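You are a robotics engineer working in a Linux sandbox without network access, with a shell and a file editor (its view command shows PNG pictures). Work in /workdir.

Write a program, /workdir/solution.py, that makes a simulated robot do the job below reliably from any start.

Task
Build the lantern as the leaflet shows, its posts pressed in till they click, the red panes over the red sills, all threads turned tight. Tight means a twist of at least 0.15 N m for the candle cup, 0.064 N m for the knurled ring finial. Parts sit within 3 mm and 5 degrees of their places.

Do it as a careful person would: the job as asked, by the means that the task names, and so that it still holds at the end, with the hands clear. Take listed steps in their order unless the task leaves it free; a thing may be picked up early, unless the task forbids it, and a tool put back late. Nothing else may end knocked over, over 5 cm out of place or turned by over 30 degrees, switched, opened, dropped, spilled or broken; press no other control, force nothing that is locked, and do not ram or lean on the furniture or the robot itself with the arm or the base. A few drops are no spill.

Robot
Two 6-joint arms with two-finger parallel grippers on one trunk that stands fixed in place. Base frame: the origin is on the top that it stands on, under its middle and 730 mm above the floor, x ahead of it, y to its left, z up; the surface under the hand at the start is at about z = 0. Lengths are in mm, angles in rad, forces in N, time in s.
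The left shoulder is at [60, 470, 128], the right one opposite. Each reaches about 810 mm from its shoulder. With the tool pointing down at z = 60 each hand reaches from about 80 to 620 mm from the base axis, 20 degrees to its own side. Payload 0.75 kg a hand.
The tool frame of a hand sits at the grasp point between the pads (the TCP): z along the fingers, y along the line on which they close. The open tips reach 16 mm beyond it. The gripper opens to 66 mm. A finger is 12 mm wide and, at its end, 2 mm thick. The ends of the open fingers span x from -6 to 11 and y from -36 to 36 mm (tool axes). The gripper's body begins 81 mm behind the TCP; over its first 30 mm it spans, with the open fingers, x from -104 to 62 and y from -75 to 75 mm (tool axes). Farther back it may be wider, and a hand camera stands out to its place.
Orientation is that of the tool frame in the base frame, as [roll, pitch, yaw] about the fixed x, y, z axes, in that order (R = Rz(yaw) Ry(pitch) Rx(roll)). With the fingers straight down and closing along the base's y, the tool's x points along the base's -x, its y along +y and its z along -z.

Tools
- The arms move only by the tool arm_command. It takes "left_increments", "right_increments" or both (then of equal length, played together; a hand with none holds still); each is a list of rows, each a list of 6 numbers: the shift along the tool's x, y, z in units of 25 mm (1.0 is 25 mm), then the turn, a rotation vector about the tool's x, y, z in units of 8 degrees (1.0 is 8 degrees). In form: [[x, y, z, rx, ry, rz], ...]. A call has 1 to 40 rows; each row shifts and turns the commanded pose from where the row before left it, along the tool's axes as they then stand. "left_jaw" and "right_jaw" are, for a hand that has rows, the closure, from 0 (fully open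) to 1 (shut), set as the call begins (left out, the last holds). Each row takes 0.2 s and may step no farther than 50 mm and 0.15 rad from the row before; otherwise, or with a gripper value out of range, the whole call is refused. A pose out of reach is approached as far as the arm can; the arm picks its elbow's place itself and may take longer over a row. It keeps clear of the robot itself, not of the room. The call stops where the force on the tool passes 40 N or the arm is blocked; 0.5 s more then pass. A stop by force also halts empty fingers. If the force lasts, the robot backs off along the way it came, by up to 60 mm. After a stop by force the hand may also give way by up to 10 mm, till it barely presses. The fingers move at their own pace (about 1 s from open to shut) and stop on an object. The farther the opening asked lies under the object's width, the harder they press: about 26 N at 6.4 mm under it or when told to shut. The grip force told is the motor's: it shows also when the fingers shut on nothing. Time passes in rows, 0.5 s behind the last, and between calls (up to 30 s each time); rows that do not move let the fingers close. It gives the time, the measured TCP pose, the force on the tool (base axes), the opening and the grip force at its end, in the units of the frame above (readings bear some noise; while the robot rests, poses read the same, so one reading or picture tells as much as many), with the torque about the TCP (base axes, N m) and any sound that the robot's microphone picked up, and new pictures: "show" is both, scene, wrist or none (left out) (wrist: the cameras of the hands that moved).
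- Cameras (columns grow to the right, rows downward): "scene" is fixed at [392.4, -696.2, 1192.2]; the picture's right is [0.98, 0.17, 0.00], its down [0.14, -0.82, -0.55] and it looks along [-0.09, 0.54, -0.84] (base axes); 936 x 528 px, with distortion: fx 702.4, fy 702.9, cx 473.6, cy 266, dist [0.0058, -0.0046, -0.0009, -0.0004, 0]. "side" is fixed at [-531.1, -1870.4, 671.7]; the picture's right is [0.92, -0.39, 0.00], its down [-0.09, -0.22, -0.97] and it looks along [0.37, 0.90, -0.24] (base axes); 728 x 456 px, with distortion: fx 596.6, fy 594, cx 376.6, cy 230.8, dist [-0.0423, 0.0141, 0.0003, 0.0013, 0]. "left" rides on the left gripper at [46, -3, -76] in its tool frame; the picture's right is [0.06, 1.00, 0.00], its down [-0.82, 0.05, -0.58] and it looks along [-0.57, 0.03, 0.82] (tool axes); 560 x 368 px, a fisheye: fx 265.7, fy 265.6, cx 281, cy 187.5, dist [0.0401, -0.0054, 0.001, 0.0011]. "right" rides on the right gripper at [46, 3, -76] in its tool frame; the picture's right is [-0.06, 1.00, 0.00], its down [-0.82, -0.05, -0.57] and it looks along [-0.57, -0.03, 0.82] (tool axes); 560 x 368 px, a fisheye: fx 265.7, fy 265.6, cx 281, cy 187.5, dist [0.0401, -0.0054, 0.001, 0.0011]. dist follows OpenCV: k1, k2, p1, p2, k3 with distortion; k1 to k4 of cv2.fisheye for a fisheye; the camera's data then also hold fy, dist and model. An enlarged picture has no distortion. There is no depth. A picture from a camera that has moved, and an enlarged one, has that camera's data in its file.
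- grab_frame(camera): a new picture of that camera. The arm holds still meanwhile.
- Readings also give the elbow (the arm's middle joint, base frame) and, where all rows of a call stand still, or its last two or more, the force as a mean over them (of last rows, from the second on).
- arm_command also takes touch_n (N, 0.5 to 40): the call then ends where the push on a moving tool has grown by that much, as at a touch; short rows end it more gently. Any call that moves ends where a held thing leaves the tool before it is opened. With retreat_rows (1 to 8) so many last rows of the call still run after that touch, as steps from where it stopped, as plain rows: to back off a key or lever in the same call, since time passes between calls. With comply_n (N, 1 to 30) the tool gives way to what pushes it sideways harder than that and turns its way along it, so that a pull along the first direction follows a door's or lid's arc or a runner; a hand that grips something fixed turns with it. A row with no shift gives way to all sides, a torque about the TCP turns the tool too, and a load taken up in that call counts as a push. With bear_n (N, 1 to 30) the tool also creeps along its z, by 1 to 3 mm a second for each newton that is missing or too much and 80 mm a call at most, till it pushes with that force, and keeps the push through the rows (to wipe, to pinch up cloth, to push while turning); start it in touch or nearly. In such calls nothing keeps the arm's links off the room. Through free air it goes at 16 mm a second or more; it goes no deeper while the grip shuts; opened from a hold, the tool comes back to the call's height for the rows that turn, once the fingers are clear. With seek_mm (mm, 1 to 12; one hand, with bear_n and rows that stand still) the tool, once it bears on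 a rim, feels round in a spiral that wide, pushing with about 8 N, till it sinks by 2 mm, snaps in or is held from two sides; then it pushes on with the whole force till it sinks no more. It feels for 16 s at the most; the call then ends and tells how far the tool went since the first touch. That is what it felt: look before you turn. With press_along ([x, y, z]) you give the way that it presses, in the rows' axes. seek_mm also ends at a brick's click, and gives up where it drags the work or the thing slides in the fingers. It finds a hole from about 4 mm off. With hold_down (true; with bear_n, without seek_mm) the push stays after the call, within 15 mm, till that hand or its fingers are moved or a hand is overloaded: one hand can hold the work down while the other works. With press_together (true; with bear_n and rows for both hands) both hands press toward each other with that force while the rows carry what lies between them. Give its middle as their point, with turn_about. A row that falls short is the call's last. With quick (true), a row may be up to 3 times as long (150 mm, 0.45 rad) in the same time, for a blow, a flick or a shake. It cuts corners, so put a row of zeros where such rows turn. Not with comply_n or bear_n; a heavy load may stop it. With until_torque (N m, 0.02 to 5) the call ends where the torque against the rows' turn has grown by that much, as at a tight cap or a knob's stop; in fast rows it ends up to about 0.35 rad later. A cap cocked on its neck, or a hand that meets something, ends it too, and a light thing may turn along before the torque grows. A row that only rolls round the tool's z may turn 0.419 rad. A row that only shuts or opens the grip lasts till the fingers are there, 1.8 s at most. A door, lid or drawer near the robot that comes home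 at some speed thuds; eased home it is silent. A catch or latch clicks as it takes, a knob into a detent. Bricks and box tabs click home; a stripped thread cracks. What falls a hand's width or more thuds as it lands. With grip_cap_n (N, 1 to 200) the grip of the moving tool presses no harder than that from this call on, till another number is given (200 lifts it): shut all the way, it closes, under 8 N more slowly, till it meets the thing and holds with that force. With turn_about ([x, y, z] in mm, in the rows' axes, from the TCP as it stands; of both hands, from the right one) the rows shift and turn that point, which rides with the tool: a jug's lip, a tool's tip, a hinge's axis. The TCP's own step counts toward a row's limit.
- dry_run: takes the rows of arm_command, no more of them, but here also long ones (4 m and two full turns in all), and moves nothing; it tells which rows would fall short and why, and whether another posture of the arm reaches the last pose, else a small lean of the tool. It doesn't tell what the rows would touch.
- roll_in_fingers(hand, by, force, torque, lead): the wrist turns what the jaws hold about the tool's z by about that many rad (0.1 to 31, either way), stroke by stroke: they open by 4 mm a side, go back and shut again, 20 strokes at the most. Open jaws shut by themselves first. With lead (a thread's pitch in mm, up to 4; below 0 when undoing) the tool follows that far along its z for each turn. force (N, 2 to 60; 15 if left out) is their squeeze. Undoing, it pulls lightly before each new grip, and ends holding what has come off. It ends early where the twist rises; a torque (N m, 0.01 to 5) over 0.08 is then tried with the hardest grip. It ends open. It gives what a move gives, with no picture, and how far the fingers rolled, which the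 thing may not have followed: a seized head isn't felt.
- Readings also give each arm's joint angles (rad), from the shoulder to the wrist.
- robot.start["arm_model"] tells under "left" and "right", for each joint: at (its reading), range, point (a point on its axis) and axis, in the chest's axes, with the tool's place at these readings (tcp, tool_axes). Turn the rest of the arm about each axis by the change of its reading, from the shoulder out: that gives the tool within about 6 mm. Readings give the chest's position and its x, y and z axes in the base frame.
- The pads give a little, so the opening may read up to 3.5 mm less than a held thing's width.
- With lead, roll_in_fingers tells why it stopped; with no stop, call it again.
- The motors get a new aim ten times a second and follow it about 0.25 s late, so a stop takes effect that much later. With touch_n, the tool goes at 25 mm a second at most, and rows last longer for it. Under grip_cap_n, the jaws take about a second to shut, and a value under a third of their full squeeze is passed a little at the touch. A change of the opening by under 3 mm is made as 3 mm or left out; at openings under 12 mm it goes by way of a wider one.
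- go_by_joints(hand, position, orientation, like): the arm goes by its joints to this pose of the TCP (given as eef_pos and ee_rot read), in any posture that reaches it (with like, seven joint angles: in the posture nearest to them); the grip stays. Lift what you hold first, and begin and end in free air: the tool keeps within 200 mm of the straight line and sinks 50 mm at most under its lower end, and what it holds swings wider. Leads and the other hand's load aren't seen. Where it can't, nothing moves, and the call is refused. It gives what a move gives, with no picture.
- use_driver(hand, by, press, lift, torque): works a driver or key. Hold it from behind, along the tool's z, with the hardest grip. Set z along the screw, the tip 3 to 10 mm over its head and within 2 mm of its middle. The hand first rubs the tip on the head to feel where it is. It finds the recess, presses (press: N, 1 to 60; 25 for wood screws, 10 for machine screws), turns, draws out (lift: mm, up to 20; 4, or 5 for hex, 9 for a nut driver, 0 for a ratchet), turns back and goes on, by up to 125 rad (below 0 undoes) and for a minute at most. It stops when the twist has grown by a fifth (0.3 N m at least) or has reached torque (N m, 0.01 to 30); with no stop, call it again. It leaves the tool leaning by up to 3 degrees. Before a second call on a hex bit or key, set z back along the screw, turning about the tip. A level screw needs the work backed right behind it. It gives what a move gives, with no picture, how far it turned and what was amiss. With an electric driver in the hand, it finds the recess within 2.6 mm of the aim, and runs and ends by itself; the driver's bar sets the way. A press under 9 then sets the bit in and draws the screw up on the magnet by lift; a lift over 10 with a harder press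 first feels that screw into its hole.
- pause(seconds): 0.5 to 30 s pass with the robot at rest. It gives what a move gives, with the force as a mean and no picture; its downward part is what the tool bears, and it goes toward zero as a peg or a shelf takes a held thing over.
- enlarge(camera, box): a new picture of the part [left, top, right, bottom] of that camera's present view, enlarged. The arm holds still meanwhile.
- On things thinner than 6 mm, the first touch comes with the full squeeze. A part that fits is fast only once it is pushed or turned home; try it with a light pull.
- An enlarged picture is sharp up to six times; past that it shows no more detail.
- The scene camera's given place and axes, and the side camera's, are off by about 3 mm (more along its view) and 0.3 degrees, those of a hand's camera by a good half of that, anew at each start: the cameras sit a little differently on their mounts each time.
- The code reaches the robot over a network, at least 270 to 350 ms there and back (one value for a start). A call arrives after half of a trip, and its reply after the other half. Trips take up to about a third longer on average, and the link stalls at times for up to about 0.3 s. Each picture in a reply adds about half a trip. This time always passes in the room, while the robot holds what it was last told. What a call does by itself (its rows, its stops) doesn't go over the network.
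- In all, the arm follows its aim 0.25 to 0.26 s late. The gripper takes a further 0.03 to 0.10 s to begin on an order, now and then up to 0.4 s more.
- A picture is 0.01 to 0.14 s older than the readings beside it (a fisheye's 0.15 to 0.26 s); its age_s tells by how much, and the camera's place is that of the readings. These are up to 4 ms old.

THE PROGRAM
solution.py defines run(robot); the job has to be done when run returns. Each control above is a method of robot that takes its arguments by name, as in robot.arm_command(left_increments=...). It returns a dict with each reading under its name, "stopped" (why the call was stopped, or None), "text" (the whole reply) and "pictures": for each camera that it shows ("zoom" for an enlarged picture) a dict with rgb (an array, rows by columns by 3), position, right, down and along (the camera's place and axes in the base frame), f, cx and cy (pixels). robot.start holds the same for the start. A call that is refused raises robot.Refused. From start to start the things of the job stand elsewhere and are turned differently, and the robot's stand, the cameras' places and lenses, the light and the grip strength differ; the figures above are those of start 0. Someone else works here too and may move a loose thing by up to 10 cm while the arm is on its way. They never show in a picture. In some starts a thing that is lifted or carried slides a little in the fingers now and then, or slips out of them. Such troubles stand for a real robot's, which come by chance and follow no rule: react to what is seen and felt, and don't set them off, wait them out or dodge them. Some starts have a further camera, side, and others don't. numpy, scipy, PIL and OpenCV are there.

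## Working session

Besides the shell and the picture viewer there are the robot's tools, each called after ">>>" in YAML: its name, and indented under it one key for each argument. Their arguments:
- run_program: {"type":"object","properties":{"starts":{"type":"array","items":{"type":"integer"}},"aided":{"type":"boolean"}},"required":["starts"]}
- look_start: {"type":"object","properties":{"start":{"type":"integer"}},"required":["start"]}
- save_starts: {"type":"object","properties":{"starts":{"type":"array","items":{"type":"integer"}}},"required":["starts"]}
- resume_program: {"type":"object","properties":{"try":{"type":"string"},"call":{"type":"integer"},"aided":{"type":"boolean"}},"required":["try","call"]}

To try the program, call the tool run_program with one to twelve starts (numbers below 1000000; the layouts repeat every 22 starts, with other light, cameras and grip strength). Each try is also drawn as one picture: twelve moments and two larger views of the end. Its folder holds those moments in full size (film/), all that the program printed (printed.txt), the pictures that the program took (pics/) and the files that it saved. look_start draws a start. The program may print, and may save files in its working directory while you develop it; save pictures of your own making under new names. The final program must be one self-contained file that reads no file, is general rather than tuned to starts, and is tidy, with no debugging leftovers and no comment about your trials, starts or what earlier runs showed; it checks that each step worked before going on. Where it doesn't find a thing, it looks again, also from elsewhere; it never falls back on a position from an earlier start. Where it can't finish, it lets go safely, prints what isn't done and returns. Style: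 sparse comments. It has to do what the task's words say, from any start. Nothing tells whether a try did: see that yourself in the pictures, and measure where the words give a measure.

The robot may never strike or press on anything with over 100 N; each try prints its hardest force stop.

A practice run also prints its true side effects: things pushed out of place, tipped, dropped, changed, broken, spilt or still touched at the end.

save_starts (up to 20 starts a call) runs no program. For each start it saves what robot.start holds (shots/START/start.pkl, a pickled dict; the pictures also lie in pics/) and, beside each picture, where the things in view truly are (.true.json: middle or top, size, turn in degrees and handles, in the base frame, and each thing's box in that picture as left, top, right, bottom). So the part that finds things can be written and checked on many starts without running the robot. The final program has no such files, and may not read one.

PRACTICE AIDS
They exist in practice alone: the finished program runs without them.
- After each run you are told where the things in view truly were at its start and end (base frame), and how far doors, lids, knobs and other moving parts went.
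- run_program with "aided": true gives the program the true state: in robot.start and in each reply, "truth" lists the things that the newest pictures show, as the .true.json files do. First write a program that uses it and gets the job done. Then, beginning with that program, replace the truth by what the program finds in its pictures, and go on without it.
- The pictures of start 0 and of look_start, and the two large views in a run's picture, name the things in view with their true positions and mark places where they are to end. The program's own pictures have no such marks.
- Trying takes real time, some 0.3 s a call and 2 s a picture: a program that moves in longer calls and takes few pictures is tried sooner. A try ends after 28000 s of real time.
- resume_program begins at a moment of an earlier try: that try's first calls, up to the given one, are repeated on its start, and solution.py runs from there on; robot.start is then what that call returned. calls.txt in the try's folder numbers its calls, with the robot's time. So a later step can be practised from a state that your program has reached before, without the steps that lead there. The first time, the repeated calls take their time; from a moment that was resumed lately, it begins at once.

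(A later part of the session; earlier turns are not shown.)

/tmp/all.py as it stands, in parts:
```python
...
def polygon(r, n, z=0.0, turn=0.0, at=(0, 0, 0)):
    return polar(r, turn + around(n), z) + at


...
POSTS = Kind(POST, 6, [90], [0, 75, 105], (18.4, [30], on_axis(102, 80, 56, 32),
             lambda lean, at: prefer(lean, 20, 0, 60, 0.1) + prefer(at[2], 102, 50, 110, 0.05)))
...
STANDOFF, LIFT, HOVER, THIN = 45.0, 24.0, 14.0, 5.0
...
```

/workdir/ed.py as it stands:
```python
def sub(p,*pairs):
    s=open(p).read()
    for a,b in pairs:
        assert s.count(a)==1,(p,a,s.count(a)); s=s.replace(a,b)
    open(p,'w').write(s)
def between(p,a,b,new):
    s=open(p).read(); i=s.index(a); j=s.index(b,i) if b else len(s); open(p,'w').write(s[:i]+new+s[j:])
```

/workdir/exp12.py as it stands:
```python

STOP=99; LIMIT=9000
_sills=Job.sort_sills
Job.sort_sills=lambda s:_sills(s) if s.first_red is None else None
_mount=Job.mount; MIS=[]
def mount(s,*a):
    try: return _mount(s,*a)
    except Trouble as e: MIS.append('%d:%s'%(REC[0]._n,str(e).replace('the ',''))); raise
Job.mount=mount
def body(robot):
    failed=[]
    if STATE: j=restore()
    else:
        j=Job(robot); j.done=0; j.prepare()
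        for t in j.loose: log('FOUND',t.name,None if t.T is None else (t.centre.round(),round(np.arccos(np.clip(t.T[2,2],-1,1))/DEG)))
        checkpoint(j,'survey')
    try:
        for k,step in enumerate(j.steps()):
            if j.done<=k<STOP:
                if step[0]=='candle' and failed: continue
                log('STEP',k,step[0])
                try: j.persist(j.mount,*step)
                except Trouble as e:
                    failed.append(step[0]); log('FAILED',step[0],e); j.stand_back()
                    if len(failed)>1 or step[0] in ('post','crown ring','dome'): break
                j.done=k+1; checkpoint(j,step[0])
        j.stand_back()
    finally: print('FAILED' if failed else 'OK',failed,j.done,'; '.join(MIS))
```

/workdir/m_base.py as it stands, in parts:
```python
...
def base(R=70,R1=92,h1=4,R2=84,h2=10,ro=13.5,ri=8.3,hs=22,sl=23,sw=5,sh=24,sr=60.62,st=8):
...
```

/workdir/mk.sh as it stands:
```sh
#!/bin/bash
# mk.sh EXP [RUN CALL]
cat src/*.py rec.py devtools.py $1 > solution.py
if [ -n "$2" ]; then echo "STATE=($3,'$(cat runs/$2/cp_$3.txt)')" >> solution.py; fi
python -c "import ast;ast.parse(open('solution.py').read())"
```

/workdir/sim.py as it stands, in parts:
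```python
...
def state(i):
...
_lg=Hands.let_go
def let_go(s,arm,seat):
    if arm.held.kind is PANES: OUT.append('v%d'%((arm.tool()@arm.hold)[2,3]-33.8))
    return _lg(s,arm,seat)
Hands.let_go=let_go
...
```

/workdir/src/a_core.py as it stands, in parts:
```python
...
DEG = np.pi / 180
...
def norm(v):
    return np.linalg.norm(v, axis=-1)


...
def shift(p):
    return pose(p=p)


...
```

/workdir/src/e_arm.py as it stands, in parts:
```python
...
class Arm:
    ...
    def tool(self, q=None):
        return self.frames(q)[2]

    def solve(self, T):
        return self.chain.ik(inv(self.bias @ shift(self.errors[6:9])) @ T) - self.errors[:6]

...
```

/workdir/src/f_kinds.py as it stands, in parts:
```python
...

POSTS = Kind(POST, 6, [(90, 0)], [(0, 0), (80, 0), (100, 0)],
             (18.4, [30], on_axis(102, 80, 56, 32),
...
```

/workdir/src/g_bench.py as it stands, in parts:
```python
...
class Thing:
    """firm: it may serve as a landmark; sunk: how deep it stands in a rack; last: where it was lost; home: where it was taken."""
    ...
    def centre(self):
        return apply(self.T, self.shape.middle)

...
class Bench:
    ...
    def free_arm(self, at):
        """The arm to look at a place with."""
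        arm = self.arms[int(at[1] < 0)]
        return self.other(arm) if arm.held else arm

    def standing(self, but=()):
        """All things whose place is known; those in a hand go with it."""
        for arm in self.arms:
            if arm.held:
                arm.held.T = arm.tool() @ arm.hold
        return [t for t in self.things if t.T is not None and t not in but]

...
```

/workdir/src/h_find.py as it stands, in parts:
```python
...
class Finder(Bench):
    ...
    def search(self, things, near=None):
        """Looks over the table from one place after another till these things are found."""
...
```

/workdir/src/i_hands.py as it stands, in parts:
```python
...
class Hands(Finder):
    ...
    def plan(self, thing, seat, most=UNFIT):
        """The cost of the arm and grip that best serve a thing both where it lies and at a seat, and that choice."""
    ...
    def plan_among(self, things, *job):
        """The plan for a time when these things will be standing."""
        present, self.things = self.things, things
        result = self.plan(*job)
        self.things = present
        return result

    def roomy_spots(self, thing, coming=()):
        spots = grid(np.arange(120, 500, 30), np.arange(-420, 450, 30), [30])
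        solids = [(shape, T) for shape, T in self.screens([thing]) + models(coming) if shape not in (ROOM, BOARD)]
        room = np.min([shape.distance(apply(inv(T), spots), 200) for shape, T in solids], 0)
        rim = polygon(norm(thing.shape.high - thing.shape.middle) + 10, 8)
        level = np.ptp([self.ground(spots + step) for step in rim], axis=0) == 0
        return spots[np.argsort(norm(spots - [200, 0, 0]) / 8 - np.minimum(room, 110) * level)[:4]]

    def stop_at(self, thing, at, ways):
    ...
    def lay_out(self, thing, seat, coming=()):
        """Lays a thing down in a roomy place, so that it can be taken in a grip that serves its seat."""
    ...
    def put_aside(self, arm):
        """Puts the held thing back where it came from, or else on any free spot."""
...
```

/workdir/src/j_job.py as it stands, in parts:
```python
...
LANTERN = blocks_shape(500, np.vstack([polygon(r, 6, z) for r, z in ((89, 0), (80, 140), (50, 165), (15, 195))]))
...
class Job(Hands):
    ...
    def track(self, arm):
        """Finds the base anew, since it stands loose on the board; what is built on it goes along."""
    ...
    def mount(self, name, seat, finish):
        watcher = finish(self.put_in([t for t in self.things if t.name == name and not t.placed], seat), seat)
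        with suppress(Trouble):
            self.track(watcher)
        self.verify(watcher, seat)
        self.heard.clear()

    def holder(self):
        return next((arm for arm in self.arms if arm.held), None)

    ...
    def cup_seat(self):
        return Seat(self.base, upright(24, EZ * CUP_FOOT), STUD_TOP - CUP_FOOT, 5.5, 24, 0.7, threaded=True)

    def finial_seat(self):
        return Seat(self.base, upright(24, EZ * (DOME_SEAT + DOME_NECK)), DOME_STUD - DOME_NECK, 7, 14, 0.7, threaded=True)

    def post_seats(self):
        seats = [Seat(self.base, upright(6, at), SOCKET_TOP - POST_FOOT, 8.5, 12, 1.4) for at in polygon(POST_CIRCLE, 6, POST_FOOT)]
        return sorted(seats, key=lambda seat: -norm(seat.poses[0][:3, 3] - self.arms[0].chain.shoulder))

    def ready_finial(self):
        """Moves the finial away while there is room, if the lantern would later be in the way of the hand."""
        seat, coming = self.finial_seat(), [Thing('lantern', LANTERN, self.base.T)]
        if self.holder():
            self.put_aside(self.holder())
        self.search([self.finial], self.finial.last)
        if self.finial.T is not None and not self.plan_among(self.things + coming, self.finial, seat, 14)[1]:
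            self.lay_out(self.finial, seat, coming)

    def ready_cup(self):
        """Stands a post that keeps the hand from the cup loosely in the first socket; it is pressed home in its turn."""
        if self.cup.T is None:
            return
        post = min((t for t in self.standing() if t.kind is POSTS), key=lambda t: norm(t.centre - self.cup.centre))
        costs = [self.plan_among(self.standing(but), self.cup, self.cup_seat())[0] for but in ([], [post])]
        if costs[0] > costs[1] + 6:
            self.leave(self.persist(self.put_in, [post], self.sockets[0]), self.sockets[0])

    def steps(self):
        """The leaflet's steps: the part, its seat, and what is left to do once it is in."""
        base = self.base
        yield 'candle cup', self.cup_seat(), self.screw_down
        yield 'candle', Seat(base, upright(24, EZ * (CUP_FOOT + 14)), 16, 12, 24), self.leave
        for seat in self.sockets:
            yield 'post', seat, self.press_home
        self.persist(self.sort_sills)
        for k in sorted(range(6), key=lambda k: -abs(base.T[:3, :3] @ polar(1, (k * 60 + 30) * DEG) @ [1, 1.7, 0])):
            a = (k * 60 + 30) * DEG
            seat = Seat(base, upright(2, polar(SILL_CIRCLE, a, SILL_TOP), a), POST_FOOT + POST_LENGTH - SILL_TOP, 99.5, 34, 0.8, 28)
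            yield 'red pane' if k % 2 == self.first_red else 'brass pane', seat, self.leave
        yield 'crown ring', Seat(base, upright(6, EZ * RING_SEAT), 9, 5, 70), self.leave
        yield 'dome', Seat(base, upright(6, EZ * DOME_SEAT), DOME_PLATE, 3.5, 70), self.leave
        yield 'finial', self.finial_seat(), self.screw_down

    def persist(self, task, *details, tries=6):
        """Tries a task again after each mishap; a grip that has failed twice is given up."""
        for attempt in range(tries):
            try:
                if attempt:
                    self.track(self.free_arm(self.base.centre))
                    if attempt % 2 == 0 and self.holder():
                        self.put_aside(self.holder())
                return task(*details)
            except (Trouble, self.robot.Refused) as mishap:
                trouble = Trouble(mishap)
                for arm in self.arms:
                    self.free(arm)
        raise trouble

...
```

```bash
cd /workdir && cat src/a_core.py src/b_view.py src/c_fit.py
```

```text
from contextlib import suppress
from functools import lru_cache, partial

import cv2
import numpy as np
from scipy.ndimage import gaussian_filter1d
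from scipy.spatial import ConvexHull
from scipy.spatial.transform import Rotation

DEG = np.pi / 180
EX, EY, EZ = np.eye(3)


class Trouble(Exception):
    """A step did not go as planned."""


# ---------------------------------------------------------------- geometry

def norm(v):
    return np.linalg.norm(v, axis=-1)


def unit(v):
    return np.asarray(v, float) / np.maximum(norm(v), 1e-12)[..., None]


def rot(v):
    v = np.array(v, float)
    return Rotation.from_rotvec(v.reshape(-1, 3)).as_matrix().reshape(v.shape + (3,))


def rotvec(R):
    return Rotation.from_matrix(np.array(R).reshape(-1, 3, 3)).as_rotvec().reshape(R.shape[:-1])


def rx(a):
    return rot(np.multiply.outer(a, EX))


def ry(a):
    return rot(np.multiply.outer(a, EY))


def rz(a):
    return rot(np.multiply.outer(a, EZ))


def pose(R=np.eye(3), p=(0, 0, 0)):
    T = np.zeros(np.broadcast_shapes(np.shape(R)[:-2], np.shape(p)[:-1]) + (4, 4))
    T[..., :3, :3], T[..., :3, 3], T[..., 3, 3] = R, p, 1
    return T


def shift(p):
    return pose(p=p)


def inv(T):
    R = T[..., :3, :3].swapaxes(-1, -2)
    return pose(R, -(R @ T[..., :3, 3:])[..., 0])


def apply(T, P):
    """Points P carried by pose T; many poses give one set of points each."""
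    P = np.asarray(P, float)
    return P @ T[..., :3, :3].swapaxes(-1, -2) + (T[..., None, :3, 3] if P.ndim > 1 else T[..., :3, 3])


def gap(A, B):
    """Shift and turn, in base axes, that take pose A to pose B."""
    turn = rotvec(B[..., :3, :3] @ A[..., :3, :3].swapaxes(-1, -2))
    return np.concatenate([B[..., :3, 3] - A[..., :3, 3], turn], -1)


def moved(T, d):
    return pose(rot(d[..., 3:]) @ T[..., :3, :3], T[..., :3, 3] + d[..., :3])


def wrap(a, period=2 * np.pi):
    return (a + period / 2) % period - period / 2


def heading(v):
    return np.arctan2(v[..., 1], v[..., 0])


def polar(r, a, z=0.0):
    return np.stack(np.broadcast_arrays(r * np.cos(a), r * np.sin(a), z), -1).astype(float)


def around(n):
    return np.arange(n) * 2 * np.pi / n


def grid(*axes):
    return np.stack(np.meshgrid(*axes, indexing='ij'), -1).reshape(-1, len(axes)).astype(float)


def pointing(v):
    """Axes whose z lies along v."""
    return rz(heading(v)) @ ry(np.arccos(unit(v)[2]))


def down(yaw=0.0, lean=0.0):
    """Tool axes with the fingers down; the camera looks toward yaw, and lean tips the fingers that way."""
    return rz(yaw) @ ry(np.pi - lean)


# ---------------------------------------------------------------- pictures

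class View:
    """One picture and its camera; T is the camera's pose in the base frame."""

    def __init__(self, data):
        self.rgb = data['rgb']
        self.size = np.array(self.rgb.shape[1::-1])
        self.f = np.array([data['f'], data.get('fy', data['f'])])
        self.c = np.array([data['cx'], data['cy']])
        self.kind, self.dist = data.get('model'), np.array(data.get('dist', ()), float)
        axes = np.array([data['right'], data['down'], data['along']], float).T
        self.T = pose(rot(rotvec(axes)), data['position'])
        self.blockers = []

    def pixels(self, C):
        z = np.maximum(C[..., 2:], 1e-3)
        xy = C[..., :2] / z
        if self.kind == 'fisheye':
            r = np.maximum(np.linalg.norm(C[..., :2], axis=-1, keepdims=True), 1e-9)
            t = np.minimum(np.arctan2(r, C[..., 2:]), 1.7)
            xy = C[..., :2] / r * t * np.polyval(np.r_[self.dist[::-1], 1], t * t)
        elif self.kind:
            k1, k2, p1, p2, k3 = self.dist
            x, y = np.moveaxis(np.clip(xy, -1.3, 1.3), -1, 0)
            r2 = x * x + y * y
            g = r2 * (k1 + r2 * (k2 + r2 * k3))
            xy = xy + np.stack([x * g + 2 * p1 * x * y + p2 * (r2 + 2 * x * x),
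                                y * g + 2 * p2 * x * y + p1 * (r2 + 2 * y * y)], -1)
        return xy * self.f + self.c

    def project(self, P):
        return self.pixels(apply(inv(self.T), P))

    def rays(self, uv):
        uv = np.asarray(uv, float)
        flat = uv.reshape(-1, 1, 2)
        K = np.array([[self.f[0], 0, self.c[0]], [0, self.f[1], self.c[1]], [0, 0, 1]])
        if self.kind == 'fisheye':
            xy = cv2.fisheye.undistortPoints(flat, K, self.dist)
        else:
            xy = cv2.undistortPoints(flat, K, self.dist if self.kind else None)
        d = np.c_[xy.reshape(-1, 2), np.ones(len(flat))] @ self.T[:3, :3].T
        return unit(d).reshape(uv.shape[:-1] + (3,))

    def on_plane(self, uv, z):
        d = self.rays(uv)
        return self.T[:3, 3] + d * ((z - self.T[2, 3]) / d[..., 2:])

    def inside(self, uv, margin=0):
        return ((uv >= margin) & (uv <= self.size - 1 - margin)).all(-1)

    def scale(self, p):
        """Pixels to the millimetre at point p."""
        C = apply(inv(self.T), p)
        return self.f[0] / max(np.linalg.norm(C) if self.kind == 'fisheye' else C[2], 1)

    def box(self, points, margin=4):
        uv = self.project(points)
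        lo = np.clip(uv.min(0) - margin, 0, self.size - 24)
        hi = np.clip(uv.max(0) + margin, lo + 24, self.size)
        return [int(v) for v in np.r_[lo, hi]]


# ---------------------------------------------------------------- edge models

def polygon(r, n, z=0.0, turn=0.0, at=(0, 0, 0)):
    return polar(r, turn + around(n), z) + at


def rectangle(x, y, z=0.0):
    return np.array([[x, y, z], [-x, y, z], [-x, -y, z], [x, -y, z]], float)


class Shape:
    """Edges that show in pictures, round walls that show as outlines, and convex solids that hide things."""

    def __init__(self):
        self.lines, self.walls, self.tubes, self.solids = [], [], [], []

    def line(self, a, b, weight=1.0):
        self.lines.append(np.r_[a, b, weight])

    def loop(self, points, weight=1.0):
        for a, b in zip(points, np.roll(points, -1, 0)):
            self.line(a, b, weight)

    def circle(self, r, z, weight=1.0, at=(0, 0, 0)):
        self.loop(polygon(r * 1.002, 40, z, at=at), weight)

    def solid(self, points):
        self.solids.append(ConvexHull(points))

    def prism(self, low, high, top=1.0, sides=1.0, foot=0.0):
        self.solid(np.vstack([low, high]))
        for points, weight in ((high, top), (low, foot)):
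            if weight:
                self.loop(points, weight)
        for a, b in zip(low, high) if sides else ():
            self.line(a, b, sides)

    def wall(self, profile, weight=1.0, solid=True, at=(0, 0, 0)):
        """A smooth round wall through the points (r, z), about an axis along z."""
        r, z = np.array(profile, float).T
        slope = np.gradient(r, z)
        for i in range(len(r) - 1 if weight else 0):
            self.walls.append([r[i], z[i], slope[i], r[i + 1], z[i + 1], slope[i + 1], weight, at[0], at[1]])
        if solid:
            self.solid(np.vstack([polygon(a, 14, b, at=at) for a, b in profile]))

    def tube(self, points, r, weight=1.0):
        self.tubes += [np.r_[a, b, weight, r] for a, b in zip(points[:-1], points[1:])]

    def done(self, spacing=8):
        self.lines, self.walls = np.reshape(self.lines, (-1, 7)), np.reshape(self.walls, (-1, 9))
        self.tubes = np.reshape(self.tubes, (-1, 8))
        planes = [h.equations[np.unique(h.equations.round(3) + 0.0, axis=0, return_index=True)[1]] for h in self.solids]
        self.planes = np.vstack(planes).astype(np.float32)
        self.starts = np.cumsum([0] + [len(p) for p in planes[:-1]])
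        self.corners = np.vstack([h.points[h.vertices] for h in self.solids])
        self.low, self.high = self.corners.min(0), self.corners.max(0)
        self.middle = (self.low + self.high) / 2
        P = np.vstack([np.linspace(a, np.linspace(b, c, int(2 * norm(c - b) / spacing) + 2),
                                   int(2 * max(norm(b - a), norm(c - a)) / spacing) + 2).reshape(-1, 3)
                       for h in self.solids for a, b, c in h.points[h.simplices]])
        P = P[np.argsort(-norm(P - self.middle))]
        self.points = P[np.unique(np.round(P / spacing), axis=0, return_index=True)[1]]
        return self

    def distance(self, P, cap):
        """How far each point lies outside, as far as that is less than cap."""
        d = np.maximum(self.low - P, P - self.high).max(1)
        near = d < cap
        heights = P[near].astype(np.float32) @ self.planes[:, :3].T + self.planes[:, 3]
        d[near] = np.maximum(np.maximum.reduceat(heights, self.starts, 1).min(1), d[near])
        return d

    def segments(self, eye):
        r0, z0, s0, r1, z1, s1, weight, x, y = self.walls.T
        ex, ey, at = eye[0] - x, eye[1] - y, np.c_[x, y, 0 * x]
        c0, c1 = ((r + s * (eye[2] - z)) / np.maximum(np.hypot(ex, ey), 1e-6) for r, z, s in ((r0, z0, s0), (r1, z1, s1)))
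        weight = weight * (np.maximum(np.abs(c0), np.abs(c1)) < 0.98)
        A, B = self.tubes[:, :3], self.tubes[:, 3:6]
        aside = unit(np.cross(B - A, eye - (A + B) / 2)) * self.tubes[:, 7:]
        out = [self.lines]
        for side in (-1, 1):
            a0, a1 = (np.arctan2(ey, ex) + side * np.arccos(np.clip(c, -1, 1)) for c in (c0, c1))
            out.append(np.c_[polar(r0, a0, z0) + at, polar(r1, a1, z1) + at, weight])
            out.append(np.c_[A + side * aside, B + side * aside, self.tubes[:, 6]])
        return np.vstack(out)

    def hides(self, eye, P, margin=-0.25):
        ray = np.where(np.abs(P - eye) < 1e-9, 1e-9, P - eye)
        a, b = (self.low - 3 - eye) / ray, (self.high + 3 - eye) / ray
        hidden = np.maximum(np.minimum(a, b).max(1), 0) < np.minimum(np.maximum(a, b).min(1), 1)
        if hidden.any():
            near, far = (X.astype(np.float32) @ self.planes[:, :3].T + (self.planes[:, 3] - np.float32(margin))
                         for X in (P[hidden], eye))
            t = near / np.where(near == far, np.float32(1e-6), near - far)
            enter = np.maximum.reduceat(np.where(near > 0, np.where(far > 0, 2, t), 0), self.starts, 1)
            hidden[hidden] = (enter < np.minimum.reduceat(np.where(far > 0, t, 1), self.starts, 1)).any(1)
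        return hidden


def outline(view, shape, T, others=(), step=5.0, bare=False):
    """Visible edge points of a shape at pose T: points, directions (both in base axes) and weights."""
    eye = view.T[:3, 3]
    S = shape.segments(apply(inv(T), eye))
    S = S[S[:, 6] > 0]
    A, B = apply(T, S[:, :3]), apply(T, S[:, 3:6])
    a, b = view.project(A), view.project(B)
    ends = np.r_[0, np.cumsum(np.minimum(np.linalg.norm(b - a, axis=1), 1500))]
    at = np.arange(0.5 * step, ends[-1], step)
    index = np.searchsorted(ends, at) - 1
    t = (at - ends[index]) / np.maximum(np.diff(ends)[index], 1e-9)
    D = (B - A)[index]
    P, weight = A[index] + D * t[:, None], S[index, 6]
    keep = apply(inv(view.T), P)[:, 2] > 10
    blockers = [(shape, T, -0.25)] + [(s, U, -0.25) for s, U in others if s is not shape or U is not T]
    if not bare:
        keep &= view.inside(view.project(P), 4)
        blockers += [(s, view.T @ U, margin) for s, U, margin in view.blockers]
    for s, U, margin in blockers:
        if keep.any():
            R, p = U[:3, :3], U[:3, 3]
            keep[keep] = ~s.hides((eye - p) @ R, (P[keep] - p) @ R, margin)
    return P[keep], unit(D[keep]), weight[keep]


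@lru_cache(3)
def smooth(view):
    return cv2.GaussianBlur(view.rgb.astype(np.float32), (0, 0), 0.7)


@lru_cache(8)
def edge_maps(view, spread):
    """How clearly, in per cent, an edge of each of 8 directions passes within some pixels of each pixel."""
    image = cv2.GaussianBlur(np.log(smooth(view) + 40), (0, 0), 0.7)
    gx, gy = (cv2.Sobel(image, cv2.CV_32F, i, 1 - i, scale=1 / 8) for i in (1, 0))
    xx, yy, xy = (cv2.GaussianBlur(np.einsum('ijk,ijk->ij', a, b), (0, 0), 0.8) for a, b in ((gx, gx), (gy, gy), (gx, gy)))
    size, angle = np.sqrt(np.hypot(xx - yy, 2 * xy)), np.arctan2(2 * xy, xx - yy)
    clear = 100 * size ** 2 / (size ** 2 + (0.03 + 2 * np.median(size)) ** 2)
    disc = cv2.getStructuringElement(cv2.MORPH_ELLIPSE, (2 * int(spread * 0.6) + 1,) * 2)
    maps = np.empty((8,) + size.shape, np.int8)
    for k in range(8):
        aligned = clear * np.maximum(np.cos(angle - k * np.pi / 4), 0) ** 2
        maps[k] = np.rint(cv2.GaussianBlur(cv2.dilate(aligned, disc), (0, 0), 0.5 * spread))
    return maps - np.rint(0.7 * maps.mean(0)).astype(np.int8)


def normals(view, P, D):
    uv = view.project(P)
    along = unit(view.project(P + 0.2 * D) - uv)
    return uv, along, along[..., ::-1] * [-1, 1]


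def match(view, P, D, weight, motions, spread):
    """Scores many rigid motions of a set of edge points."""
    maps = edge_maps(view, spread)
    normal = normals(view, P, D)[2]
    bins = np.round(np.arctan2(normal[:, 1], normal[:, 0]) * 8 / np.pi).astype(int) % 8
    M = (inv(view.T) @ motions).astype(np.float32)
    uv = view.pixels(np.einsum('hij,nj->hni', M[:, :3, :3], P.astype(np.float32), optimize=True) + M[:, None, :3, 3])
    u, v = np.moveaxis(np.clip(np.rint(uv), 0, view.size - 1).astype(int), -1, 0)
    return (maps[bins, v, u] * view.inside(uv, 2)) @ weight / 100


def edge_candidates(view, uv, along, normal, reach):
    """Offsets and clearness of the strongest edges across each model edge."""
    d = np.arange(-reach - 2, reach + 3)
    across = uv[:, None] + normal[:, None] * d[:, None]
    profile = sum(cv2.remap(smooth(view), (across + s * along[:, None]).astype(np.float32), None,
                            cv2.INTER_CUBIC, borderMode=cv2.BORDER_REPLICATE) for s in range(-2, 3)) / 5
    g = np.linalg.norm(profile[:, 2:] - profile[:, :-2], axis=2) * 0.7 / (profile.mean((1, 2))[:, None] + 40)
    a, b, c = g[:, :-2], g[:, 1:-1], g[:, 2:]
    offset = d[2:-2] + np.clip(0.5 * (a - c) / np.minimum(a - 2 * b + c, -1e-9), -0.5, 0.5)
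    floor = 0.02 + 2 * np.percentile(g, 30)
    clear = b * b / (b * b + floor ** 2) * (b >= a) * (b > c) * (0.4 + 0.6 * b / (b.max(1, keepdims=True) + 1e-9))
    best = np.argsort(-clear, 1)[:, :2 + reach // 3]
    return np.take_along_axis(offset, best, 1), np.take_along_axis(clear, best, 1)


def motion(frame, x):
    """Rigid motions from shifts and turns along a frame's axes."""
    return frame @ pose(rot(x[..., 3:]), x[..., :3]) @ inv(frame)


def covariance(sigma):
    return np.diag(np.square(sigma)) if np.ndim(sigma) == 1 else sigma


def carry(cov, A, B):
    """The covariance of a motion, given along the axes of frame A, along those of frame B."""
    T = inv(B) @ A
    R = T[:3, :3]
    J = np.block([[R, np.cross(T[:3, 3], R.T).T], [0 * R, R]])
    return J @ covariance(cov) @ J.T


class Fit:
    """Moves a rigid group of things, [(shape, pose)], till its edges lie on those of a picture.

    sigma says how far it may be off along and about the axes of frame: six spreads, or their covariance.
    score is the share of its edges that were met, proof the same for the direction in which fewest were."""

    def __init__(self, view, things, frame, sigma, others=(), search=True, effort=3):
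        self.view, self.things, self.frame, self.others = view, things, frame, list(others)
        self.prior, self.random = np.linalg.inv(covariance(sigma)), np.random.default_rng(0)
        self.x, self.info = np.zeros(6), np.zeros((6, 6))
        self.score = self.proof = self.count = 0
        if search:
            self.search()
        for reach, width, rounds in ((14, 2.4, effort), (7, 1.4, effort // 2), (3, 0.8, 0))[not effort:]:
            self.refine(reach, width, rounds)
        self.M = motion(frame, self.x)
        self.T = self.M @ things[0][1]
        self.cov = np.linalg.inv(self.info + self.prior)
        self.sound = self.count > 15 and self.score + max(self.proof, 0.3) > 1

    def samples(self, step, most):
        """Edge points, their directions and weights, and the pixels across each edge for each unit of motion."""
        view, R = self.view, self.frame[:3, :3]
        things = [(s, motion(self.frame, self.x) @ T) for s, T in self.things]
        P, D, w = map(np.concatenate, zip(*[outline(view, s, T, things + self.others, step) for s, T in things]))
        pick = self.random.permutation(len(P))[:most]
        P, D, w = P[pick], D[pick], w[pick]
        uv, _, normal = normals(view, P, D)
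        g = np.stack([((view.project(P + 0.1 * e) - uv) * normal).sum(1) / 0.1 for e in np.eye(3)], 1)
        return P, D, w, np.c_[g @ R, np.cross(P - self.frame[:3, 3] - R @ self.x[:3], g) @ R]

    def scatter(self, X, cov, count):
        steps = self.random.normal(size=(count, 6)) @ np.linalg.cholesky(cov).T
        return np.vstack([X, X[self.random.integers(len(X), size=count)] + steps])

    def search(self):
        """Tries many motions at random, from coarse to fine."""
        P, D, w, J = self.samples(6, 260)
        if len(P) < 3:
            return
        H, X, cov = J.T @ J / len(J), self.x[None], 1.7 * np.linalg.inv(self.prior)
        spread = np.sqrt(np.trace(H @ cov))
        for tolerance in [t for t in (16, 10, 6, 4) if t < 0.6 * spread] + [2.5, 2.5]:
            X = self.scatter(X, cov, 1500)
            score = match(self.view, P, D, w, motion(self.frame, X), tolerance) / w.sum()
            X = X[np.argsort(0.004 * (X @ self.prior * X).sum(1) - score)[:25]]
            cov = np.linalg.inv(H / (0.3 * tolerance) ** 2 + 4 * self.prior)
        self.x = X[0]

    def refine(self, reach, width, rounds):
        """Draws the edges to the nearest in the picture; close parallel ones mislead, hence rounds of many starts."""
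        P, D, w, J = self.samples(5, 400 if rounds else 3000)
        if len(P) < 3:
            return
        uv, along, normal = normals(self.view, P, D)
        offset, clear = (np.float32(v).T[:, None] for v in edge_candidates(self.view, uv, along, normal, reach))
        squares, w, J = (J[:, :, None] * J[:, None]).reshape(len(J), -1), np.float32(w), np.float32(J)

        def nearness(X, s):
            misses = offset - np.float32(X - self.x) @ J.T
            return clear * np.exp(np.maximum(np.float32(-0.5 / s ** 2) * misses ** 2, -30))

        X = np.array([self.x, 0 * self.x] if rounds else [self.x])
        for turn in range(max(rounds, 1)):
            cov = np.linalg.inv(squares.mean(0).reshape(6, 6) * ((4 + 2 * turn) / reach) ** 2 + self.prior)
            X = self.scatter(X, cov, 60 * bool(rounds))
            for s in np.geomspace(width, 0.5 * width, 6):
                near = nearness(X, s)
                found = near.sum(0) + 1e-12
                k = w * found / (found + 0.12) / (12 * s * s)
                info = (k @ squares).reshape(-1, 6, 6)
                pull = (k * (near * offset).sum(0) / found) @ J - self.prior @ self.x
                X = self.x + np.linalg.solve(info + self.prior, pull[..., None])[..., 0]
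            met = np.minimum(1.5 * nearness(X, 1.0).max(0), 1)
            order = np.unique(np.round((X @ self.prior * X).sum(1) - met @ w / 3, 1), return_index=True)[1]
            X, met, self.info = X[order[:6]], met[order[0]], info[order[0]]
        self.x, self.score, self.count = X[0], met @ w / w.sum(), len(w)
        sectors = w[:, None] * np.cos(heading(normal)[:, None] - around(6) / 2) ** 8
        self.proof = (met @ sectors / (sectors.sum(0) + 2)).min()
```

```bash
cd /workdir && export OMP_NUM_THREADS=1 OPENBLAS_NUM_THREADS=1 && cat > t10.py <<'E'
from sim import *
j=state(11); j.sockets=j.post_seats()
for t in j.things: print(t.name, t.centre.round())
posts=sorted((t for t in j.standing() if t.kind is POSTS), key=lambda t: norm(t.centre - j.cup.centre))
for n in range(7):
    c,ch=j.plan_among(j.standing(posts[:n]), j.cup, j.cup_seat())
    print(n,c, ch and (ch[0].name, np.arccos(-ch[1][2,2])/DEG, ch[0].solve(j.cup.T@ch[1])))
E
python t10.py; ls shots/11/pics
```

```text
board [325.  29.  15.]
base [325.  29.  22.]
post [280. 195.  73.]
post [215. 197.  73.]
post [281. 255.  73.]
post [216. 257.  73.]
post [283. 315.  73.]
post [218. 317.  73.]
red pane [ 378. -172.   60.]
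red pane [ 303. -170.   60.]
red pane [ 228. -168.   60.]
brass pane [ 375. -262.   60.]
brass pane [ 300. -260.   60.]
brass pane [ 225. -258.   60.]
dome [465. 409.  61.]
crown ring [408. 205.  15.]
candle [ 112. -217.   18.]
candle cup [154. 360.  15.]
finial [119.  25.  10.]
0 100.0 False
1 100.0 False
2 10.821889087628913 ('left', np.float64(39.99999999999999), array([-1.22,  0.28,  2.22,  0.25,  1.31,  0.23]))
3 10.821889087628913 ('left', np.float64(39.99999999999999), array([-1.22,  0.28,  2.22,  0.25,  1.31,  0.23]))
4 9.67447013901233 ('left', np.float64(30.000000000000018), array([-0.73,  0.17,  2.25, -0.09,  1.24, -0.12]))
5 9.67447013901233 ('left', np.float64(30.000000000000018), array([-0.73,  0.17,  2.25, -0.09,  1.24, -0.12]))
6 9.66470166802058 ('left', np.float64(30.000000000000004), array([-0.84,  0.18,  2.24, -0.01,  1.24, -0.02]))
000_left.json
000_left.png
000_left.true.json
000_right.json
000_right.png
000_right.true.json
000_scene.json
000_scene.png
000_scene.true.json
000_side.json
000_side.png
000_side.true.json
```

```bash
cd /workdir && export OMP_NUM_THREADS=1 OPENBLAS_NUM_THREADS=1 && cat > t10.py <<'E'
from sim import *
for i in map(int,sys.argv[1:]):
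    j=state(i); j.sockets=j.post_seats()
    posts=sorted((t for t in j.standing() if t.kind is POSTS), key=lambda t: norm(t.centre - j.cup.centre))
    print(i,j.cup.centre.round(),[round(j.plan_among(j.standing(posts[:n]), j.cup, j.cup_seat())[0],1) for n in (0,1,2,3)],flush=True)
E
python t10.py 0 1 2 3 4 5 6 7 8 9 10 > o1.txt & python t10.py 11 12 13 14 15 16 17 18 19 20 21 > o2.txt; wait; cat o1.txt o2.txt | sed 's/np.float64//g'
```

```text
0 [ 90. 333.  15.] [(5.9), (5.9), (5.9), (5.9)]
1 [256. 443.  15.] [(5.8), (5.8), (5.8), (5.8)]
2 [216. 492.  15.] [(6.4), (6.4), (6.4), (6.4)]
3 [211. 464.  15.] [(6.5), (6.5), (6.5), (6.5)]
4 [343. 455.  25.] [(3.5), (3.5), (3.5), (3.5)]
5 [180. 295.  15.] [(5.2), (5.1), (5.1), (5.1)]
6 [143. 327.  15.] [(7.2), (7.2), (7.2), (7.2)]
7 [220. 460.  18.] [100.0, (12.0), (12.0), (8.2)]
8 [209. 506.  15.] [(6.2), (6.2), (6.2), (6.2)]
9 [ 98. 316.  15.] [(5.7), (5.7), (5.7), (5.7)]
10 [228. 446.  25.] [(5.6), (4.1), (4.1), (4.1)]
11 [154. 360.  15.] [100.0, 100.0, (10.8), (10.8)]
12 [262. 456.  25.] [(3.8), (3.8), (3.8), (3.8)]
13 [268. 501.  15.] [(5.7), (5.7), (5.7), (5.7)]
14 [186. 306.  15.] [(10.9), (9.9), (8.8), (8.1)]
15 [139. 311.  15.] [(5.8), (5.8), (5.8), (5.8)]
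16 [220. 471.  25.] [(4.6), (4.5), (4.5), (4.5)]
17 [210. 429.  25.] [(5.2), (5.0), (5.0), (5.0)]
18 [164. 226.  15.] [(4.0), (3.8), (3.7), (3.7)]
19 [327. 465.  25.] [(3.5), (3.5), (3.5), (3.5)]
20 [237. 387.  25.] [(6.9), (5.1), (5.1), (5.1)]
21 [195. 350.  15.] [(5.5), (5.2), (5.2), (5.2)]
```

```bash
cd /workdir && export OMP_NUM_THREADS=1 OPENBLAS_NUM_THREADS=1 && python - <<'E'
from ed import *
between('src/j_job.py','    def ready_finial(self):','    def steps(self):','''    def ready_finial(self):
        """Moves the finial away while there is room, if the lantern would later be in the way of the hand."""
        seat, coming = self.finial_seat(), [Thing('lantern', LANTERN, self.base.T)]
        if self.at_hand(self.finial) and not self.plan_among(self.things + coming, self.finial, seat, 14)[1]:
            self.lay_out(self.finial, seat, coming)

    def ready_cup(self):
        """Stands aside the posts that keep the hand from the cup."""
        seat = self.cup_seat()
        if self.at_hand(self.cup):
            posts = sorted((t for t in self.standing() if t.kind is POSTS), key=lambda t: norm(t.centre - self.cup.centre))[:3]
            for post in posts:
                if not self.plan(self.cup, seat)[1] and self.plan_among(self.standing(posts), self.cup, seat)[1]:
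                    self.lay_out(post, self.sockets[0])

    def at_hand(self, thing):
        """Empties the hands, and tells whether it is known where a thing lies."""
        if self.holder():
            self.put_aside(self.holder())
        self.search([thing], thing.last)
        return thing.T is not None

''')
sub('src/j_job.py',('''        with suppress(Trouble):
            self.persist(self.ready_finial, tries=3)
        self.ready_cup()
''','''        for ready in (self.ready_finial, self.ready_cup):
            with suppress(Trouble):
                self.persist(ready, tries=3)
'''))
sub('src/f_kinds.py',('[(90, 0)], [(0, 0), (80, 0), (100, 0)]','[(0, 0), (90, 0)], [(80, 0), (100, 0)]'))
sub('sim.py',('''    return _lg(s,arm,seat)''','''    if not seat.final: OUT.append('@%s'%np.round(np.r_[(arm.tool()@arm.hold)[:3,3],(arm.tool()@arm.hold)[2,2]]))
    return _lg(s,arm,seat)'''))
E
python sim.py 11 > o1.txt 2>&1 & python sim.py 7 > o2.txt 2>&1; wait; cat o1.txt o2.txt
```

```text
11 l100 @[134. 106.  15.  -0.] l30 @[240. -30.  10.   1.] l20 @[240.  30.  10.   1.] 59s|l40...... (l0/2.0)|r50...|r20...|r20...|l20...|l20...|l20...|l20...|l40.... v0|r40.... v0|r20.... v0|r40.... v0|r20.... v0|r40.... v0|l0...|l20...|l70...... (l30/2.6) 102s
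 7 l30 @[ 120. -150.    0.    1.] 9s|l10...... (l0/4.8)|r20...|l20...|r20...|l20...|l20...|l20...|l20...|l40.... v0|l60.... v11|r30.... v0|r60.... v11|r40.... v0|r50.... v6|l0...|l20...|l60...... (l30/2.4) 39s
```

```bash
cd /workdir && export OMP_NUM_THREADS=1 OPENBLAS_NUM_THREADS=1 && python - <<'E'
from ed import *
sub('src/i_hands.py',("rim = polygon(norm(thing.shape.high - thing.shape.middle) + 10, 8)","rim = polygon(norm(thing.kind.lies[0][:2] @ (thing.shape.high - thing.shape.middle)) + 15, 8)"))
E
python sim.py 11 > o1.txt 2>&1 & python sim.py 7 > o2.txt 2>&1; wait; cat o1.txt o2.txt
```

```text
11 l100 @[134. 106.  15.  -0.] l30 @[120. -90.   0.   1.] TROUBLE no way to grip the post ['ready_cup', 'lay_out'] 62s
 7 l20 @[150. -60.  -0.   1.] 6s|l10...... (l0/4.8)|r20...|l20...|l20...|l20...|l20...|l20...|l20...|l40.... v0|l60.... v11|r30.... v0|r60.... v11|r40.... v0|r50.... v6|l0...|l20...|l60...... (l30/2.4) 38s
```

```bash
cd /workdir && export OMP_NUM_THREADS=1 OPENBLAS_NUM_THREADS=1 && python - <<'E'
from ed import *
sub('src/i_hands.py',('''        return spots[np.argsort(norm(spots - [200, 0, 0]) / 8 - np.minimum(room, 110) * level)[:4]]
''','''        chosen = []
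        for spot in spots[np.argsort(norm(spots - [200, 0, 0]) / 8 - np.minimum(room, 110) * level)]:
            if len(chosen) < 6 and all(norm(spot - other) > 55 for other in chosen):
                chosen.append(spot)
        return chosen
'''))
E
cat > t10.py <<'E'
from sim import *
for i in (7,11,17):
    j=state(i); print(np.array(j.roomy_spots(j.things[2]))[:,:2].tolist()); print(np.array(j.roomy_spots(j.finial,[Thing('lantern', LANTERN, j.base.T)]))[:,:2].tolist())
E
python t10.py; python sim.py 11 > o1.txt 2>&1 & python sim.py 7 17 > o2.txt 2>&1; wait; cat o1.txt o2.txt
```

```text
[[150.0, -60.0], [150.0, -120.0], [150.0, 30.0], [150.0, -180.0], [120.0, 240.0], [120.0, -240.0]]
[[150.0, -60.0], [150.0, 60.0], [150.0, -120.0], [150.0, 150.0], [150.0, -180.0], [150.0, 0.0]]
[[120.0, 150.0], [120.0, -90.0], [270.0, -420.0], [330.0, -420.0], [390.0, -420.0], [120.0, 240.0]]
[[120.0, 120.0], [120.0, -90.0], [120.0, 60.0], [120.0, -30.0], [270.0, -420.0], [120.0, 180.0]]
[[150.0, 60.0], [150.0, 150.0], [120.0, 210.0], [120.0, -60.0], [120.0, 270.0], [150.0, 0.0]]
[[150.0, -60.0], [150.0, 60.0], [150.0, 150.0], [150.0, 0.0], [120.0, 210.0], [120.0, 270.0]]
11 l100 @[134. 106.  15.  -0.] l30 @[120. -90.   0.   1.] l20 @[120. 240.   0.   1.] l10 @[120.   0.   0.   1.] 77s|l30...... (l0/4.8)|r50...|r20...|l20...|l20...|l20...|l30...|l30...|l40.... v0|r40.... v0|r20.... v0|r40.... v0|r20.... v0|r40.... v0|l0...|l20...|l70...... (l30/2.6) 119s
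 7 l20 @[150. -60.  -0.   1.] 6s|l10...... (l0/4.8)|r20...|l20...|l20...|l20...|l20...|l20...|l20...|l40.... v0|l60.... v11|r30.... v0|r60.... v11|r40.... v0|r50.... v6|l0...|l20...|l60...... (l30/2.4) 35s
17 4s|l0...... (l0/4.8)|r50...|l20...|l20...|l20...|l20...|l20...|l20...|l40.... v0|l60.... v11|r30.... v0|r50.... v6|r30.... v0|r50.... v6|l0...|l20...|r60...... (l30/2.4) 37s
```

```bash
cd /workdir && export OMP_NUM_THREADS=1 OPENBLAS_NUM_THREADS=1 && python - <<'E'
from ed import *
sub('src/j_job.py',("self.lay_out(post, self.sockets[0])","self.lay_out(post, self.sockets[0], [Thing('hand', LANTERN, shift(self.cup.centre))])"))
E
python sim.py 11 0 1 2 3 4 5 6 8 9 > o1.txt 2>&1 & python sim.py 7 10 12 13 14 15 16 18 19 20 21 > o2.txt 2>&1; wait; cat o1.txt o2.txt
```

```text
11 l100 @[134. 106.  15.  -0.] l30 @[120. -90.   0.   1.] l30 @[120.  -0.  -0.   1.] 61s|l40...... (l0/4.8)|r50...|r20...|l20...|l20...|l20...|l20...|l30...|l40.... v0|r40.... v0|r20.... v0|r40.... v0|r20.... v0|r40.... v0|l0...|l20...|l70...... (l30/2.6) 100s
 0 2s|l20...... (l0/4.8)|r30...|l20...|l20...|l20...|l20...|l20...|l20...|l30..... v0|l50.... v6|l30.... v0|l60.... v11|r40.... v0|r60.... v11|l0...|l20...|r70... (l0/4.8) 32s
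 1 5s|l10...... (l0/4.8)|r70...|l30...|l30...|l20...|l20...|l20...|l20...|l50.... v6|r20e.... v27|r30.... v0|r40...... v0|r30.... v0|r50.... v6|l0...|l30...|l90...... (l40/2.2) 33s
 2 4s|l0...... (l0/4.8)|r70...|l20...|l20...|l20...|l20...|l20...|l20...|l40.... v0|l50.... v11|r30.... v0|r60.... v11|r40.... v0|r50.... v6|l0...|l20...|l80...... (l30/2.6) 29s
 3 2s|l20... (r0/4.8)|r30......|r40...|l30...|l20...|l20...|l20...|l20...|r30.... v0|l50.... v6|r20.... v0|r40.... v0|r20.... v0|r40.... v0|l10...|l30...|r80...... (r40/2.2) 29s
 4 l90 @[130. -60.  15.  -0.] 44s|l10...... (l0/4.8)|r50....|l20...|l20...|l20...|l20...|l20...|l20...|l40.... v0|l60.... v11|r30.... v0|r50.... v6|r30.... v0|r50.... v6|l0...|l20...|r80...... (l30/2.4) 72s
 5 l100 @[194. -14.  15.  -0.] 49s|l10...... (l0/4.8)|r20...|l20...|l20...|l20...|l20...|l20...|l20...|l40.... v0|l60.... v11|r30.... v0|r50.... v6|r40.... v0|r50.... v6|l0...|l20...|r80...... (l30/2.2) 84s
 6 3s|l30...... (l0/4.8)|r70...|l20...|l20...|l20...|l20...|l20...|l30...|l40.... v0|l60.... v16|r30.... v0|r50.... v6|r30.... v0|r40...... v0|l0...|l20...|r90...... (l40/2.6) 39s
 8 l100 @[194. -14.  15.  -0.] 58s|l10...... (l0/4.8)|r70...|l20...|l20...|l20...|l20...|l20...|l30...|l40.... v0|l60.... v11|r40.... v0|r60.... v11|r40.... v0|r60.... v11|l0...|l20...|r80...... (l20/2.4) 90s
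 9 3s|l20...... (l0/4.8)|r30...|l20...|l20...|l20...|l20...|l20...|l20...|l40.... v0|l60.... v11|r40.... v0|r60.... v11|r40.... v0|r50.... v6|l0...|l20...|r60... (l30/2.6) 32s
 7 l20 @[150. -60.  -0.   1.] 6s|l10...... (l0/4.8)|r20...|l20...|l20...|l20...|l20...|l20...|l20...|l40.... v0|l60.... v11|r30.... v0|r60.... v11|r40.... v0|r50.... v6|l0...|l20...|l60...... (l30/2.4) 35s
10 5s|l10...... (l0/4.8)|r30...|l20...|l20...|l20...|l20...|l20...|l20...|l30...... v0|l50.... v6|l40.... v0|r60.... v11|r40.... v0|r60.... v11|l0...|l20...|l90....... (l20/2.8) 31s
12 5s|l10...... (l0/4.8)|r10...|l20...|l20...|l20...|l20...|l20...|l20...|l30.... v0|l50.... v6|r30.... v0|r50.... v6|r30.... v0|r40.... v0|l0...|l20...|l90....... (l10/2.6) 39s
13 6s|l0...... (l0/4.8)|r20...|l20...|l20...|l20...|l20...|l20...|l20...|l50.... v13|l30.... v0|r30.... v0|r60.... v11|r40.... v0|r50.... v6|l0...|l20...|l90....... (l20/2.8) 38s
14 3s|l40...... (l0/4.8)|r10....|r40...|l30...|l20...|l20...|l20...|l30...|l50.... v6|r40.... v0|r20.... v0|r40...... v0|r20.... v0|r40.... v0|l0...|l30...|l80...... (l40/2.2) 38s
15 l100 @[194. -14.  15.  -0.] 51s|l20...... (l0/4.8)|r70...|l20...|l20...|l20...|l20...|l20...|l20...|l40.... v0|l60.... v11|r30.... v0|r60.... v11|r40.... v0|r50.... v6|l0...|l20...|r80...... (l30/2.4) 80s
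16 4s|l10...... (l0/4.8)|r20...|l20...|l20...|l20...|l20...|l20...|l20...|l30.... v0|l50.... v6|r30.... v0|r50.... v6|r40.... v0|l60.... v11|l0...|l20...|l80....... (l10/3.0) 35s
18 5s|l0...... (l0/4.8)|r10...|l20...|l20...|l20...|l20...|l20...|l20...|l40.... v0|r50.... v6|r30.... v0|r50.... v6|r30.... v0|r40.... v0|l0...|l20...|l90...... (l30/2.2) 32s
19 l100 @[150. -80.  15.  -0.] 43s|l10...... (l0/4.8)|r30...|l20...|l20...|l20...|l20...|l20...|l20...|l30.... v0|l50.... v11|r30.... v0|r60.... v11|r30.... v0|r50.... v6|l0...|l20...|r70...... (l30/2.6) 75s
20 5s|l20...... (l0/4.8)|r20...|l20...|l20...|l20...|l20...|l20...|l30...|l40.... v0|l60.... v13|r30.... v0|r60.... v11|r30.... v0|r50...... v6|l0...|l20...|l80...... (l30/2.4) 36s
21 5s|l0...... (l0/4.8)|r20...|l30...|l20...|l20...|l20...|l20...|l20...|l40.... v0|l60.... v13|r30.... v0|r50.... v6|r30.... v0|r40.... v0|l0...|l20...|l70...... (l40/2.4) 43s
```

```bash
cd /workdir && python - <<'E'
from ed import *
sub('src/j_job.py',('''        """Tries a task again after each mishap; a grip that has failed twice is given up."""
        for attempt in range(tries):
            try:
                if attempt:
                    self.track(self.free_arm(self.base.centre))
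                    if attempt % 2 == 0 and self.holder():
                        self.put_aside(self.holder())
''','''        """Tries a task again after each mishap; a grip that keeps failing is given up."""
        failures = 0
        for attempt in range(tries):
            try:
                if attempt:
                    self.track(self.free_arm(self.base.centre))
                    arm = self.holder()
                    failures = failures + 1 if arm else 0
                    if arm and failures > (1 if arm.opening > THIN else 2):
                        failures = 0
                        self.put_aside(arm)
'''),('tries=6','tries=7'))
E
sed -i 's/LIMIT=9000/LIMIT=14000/' exp12.py; ./mk.sh exp12.py
```

```text
(no output)
```

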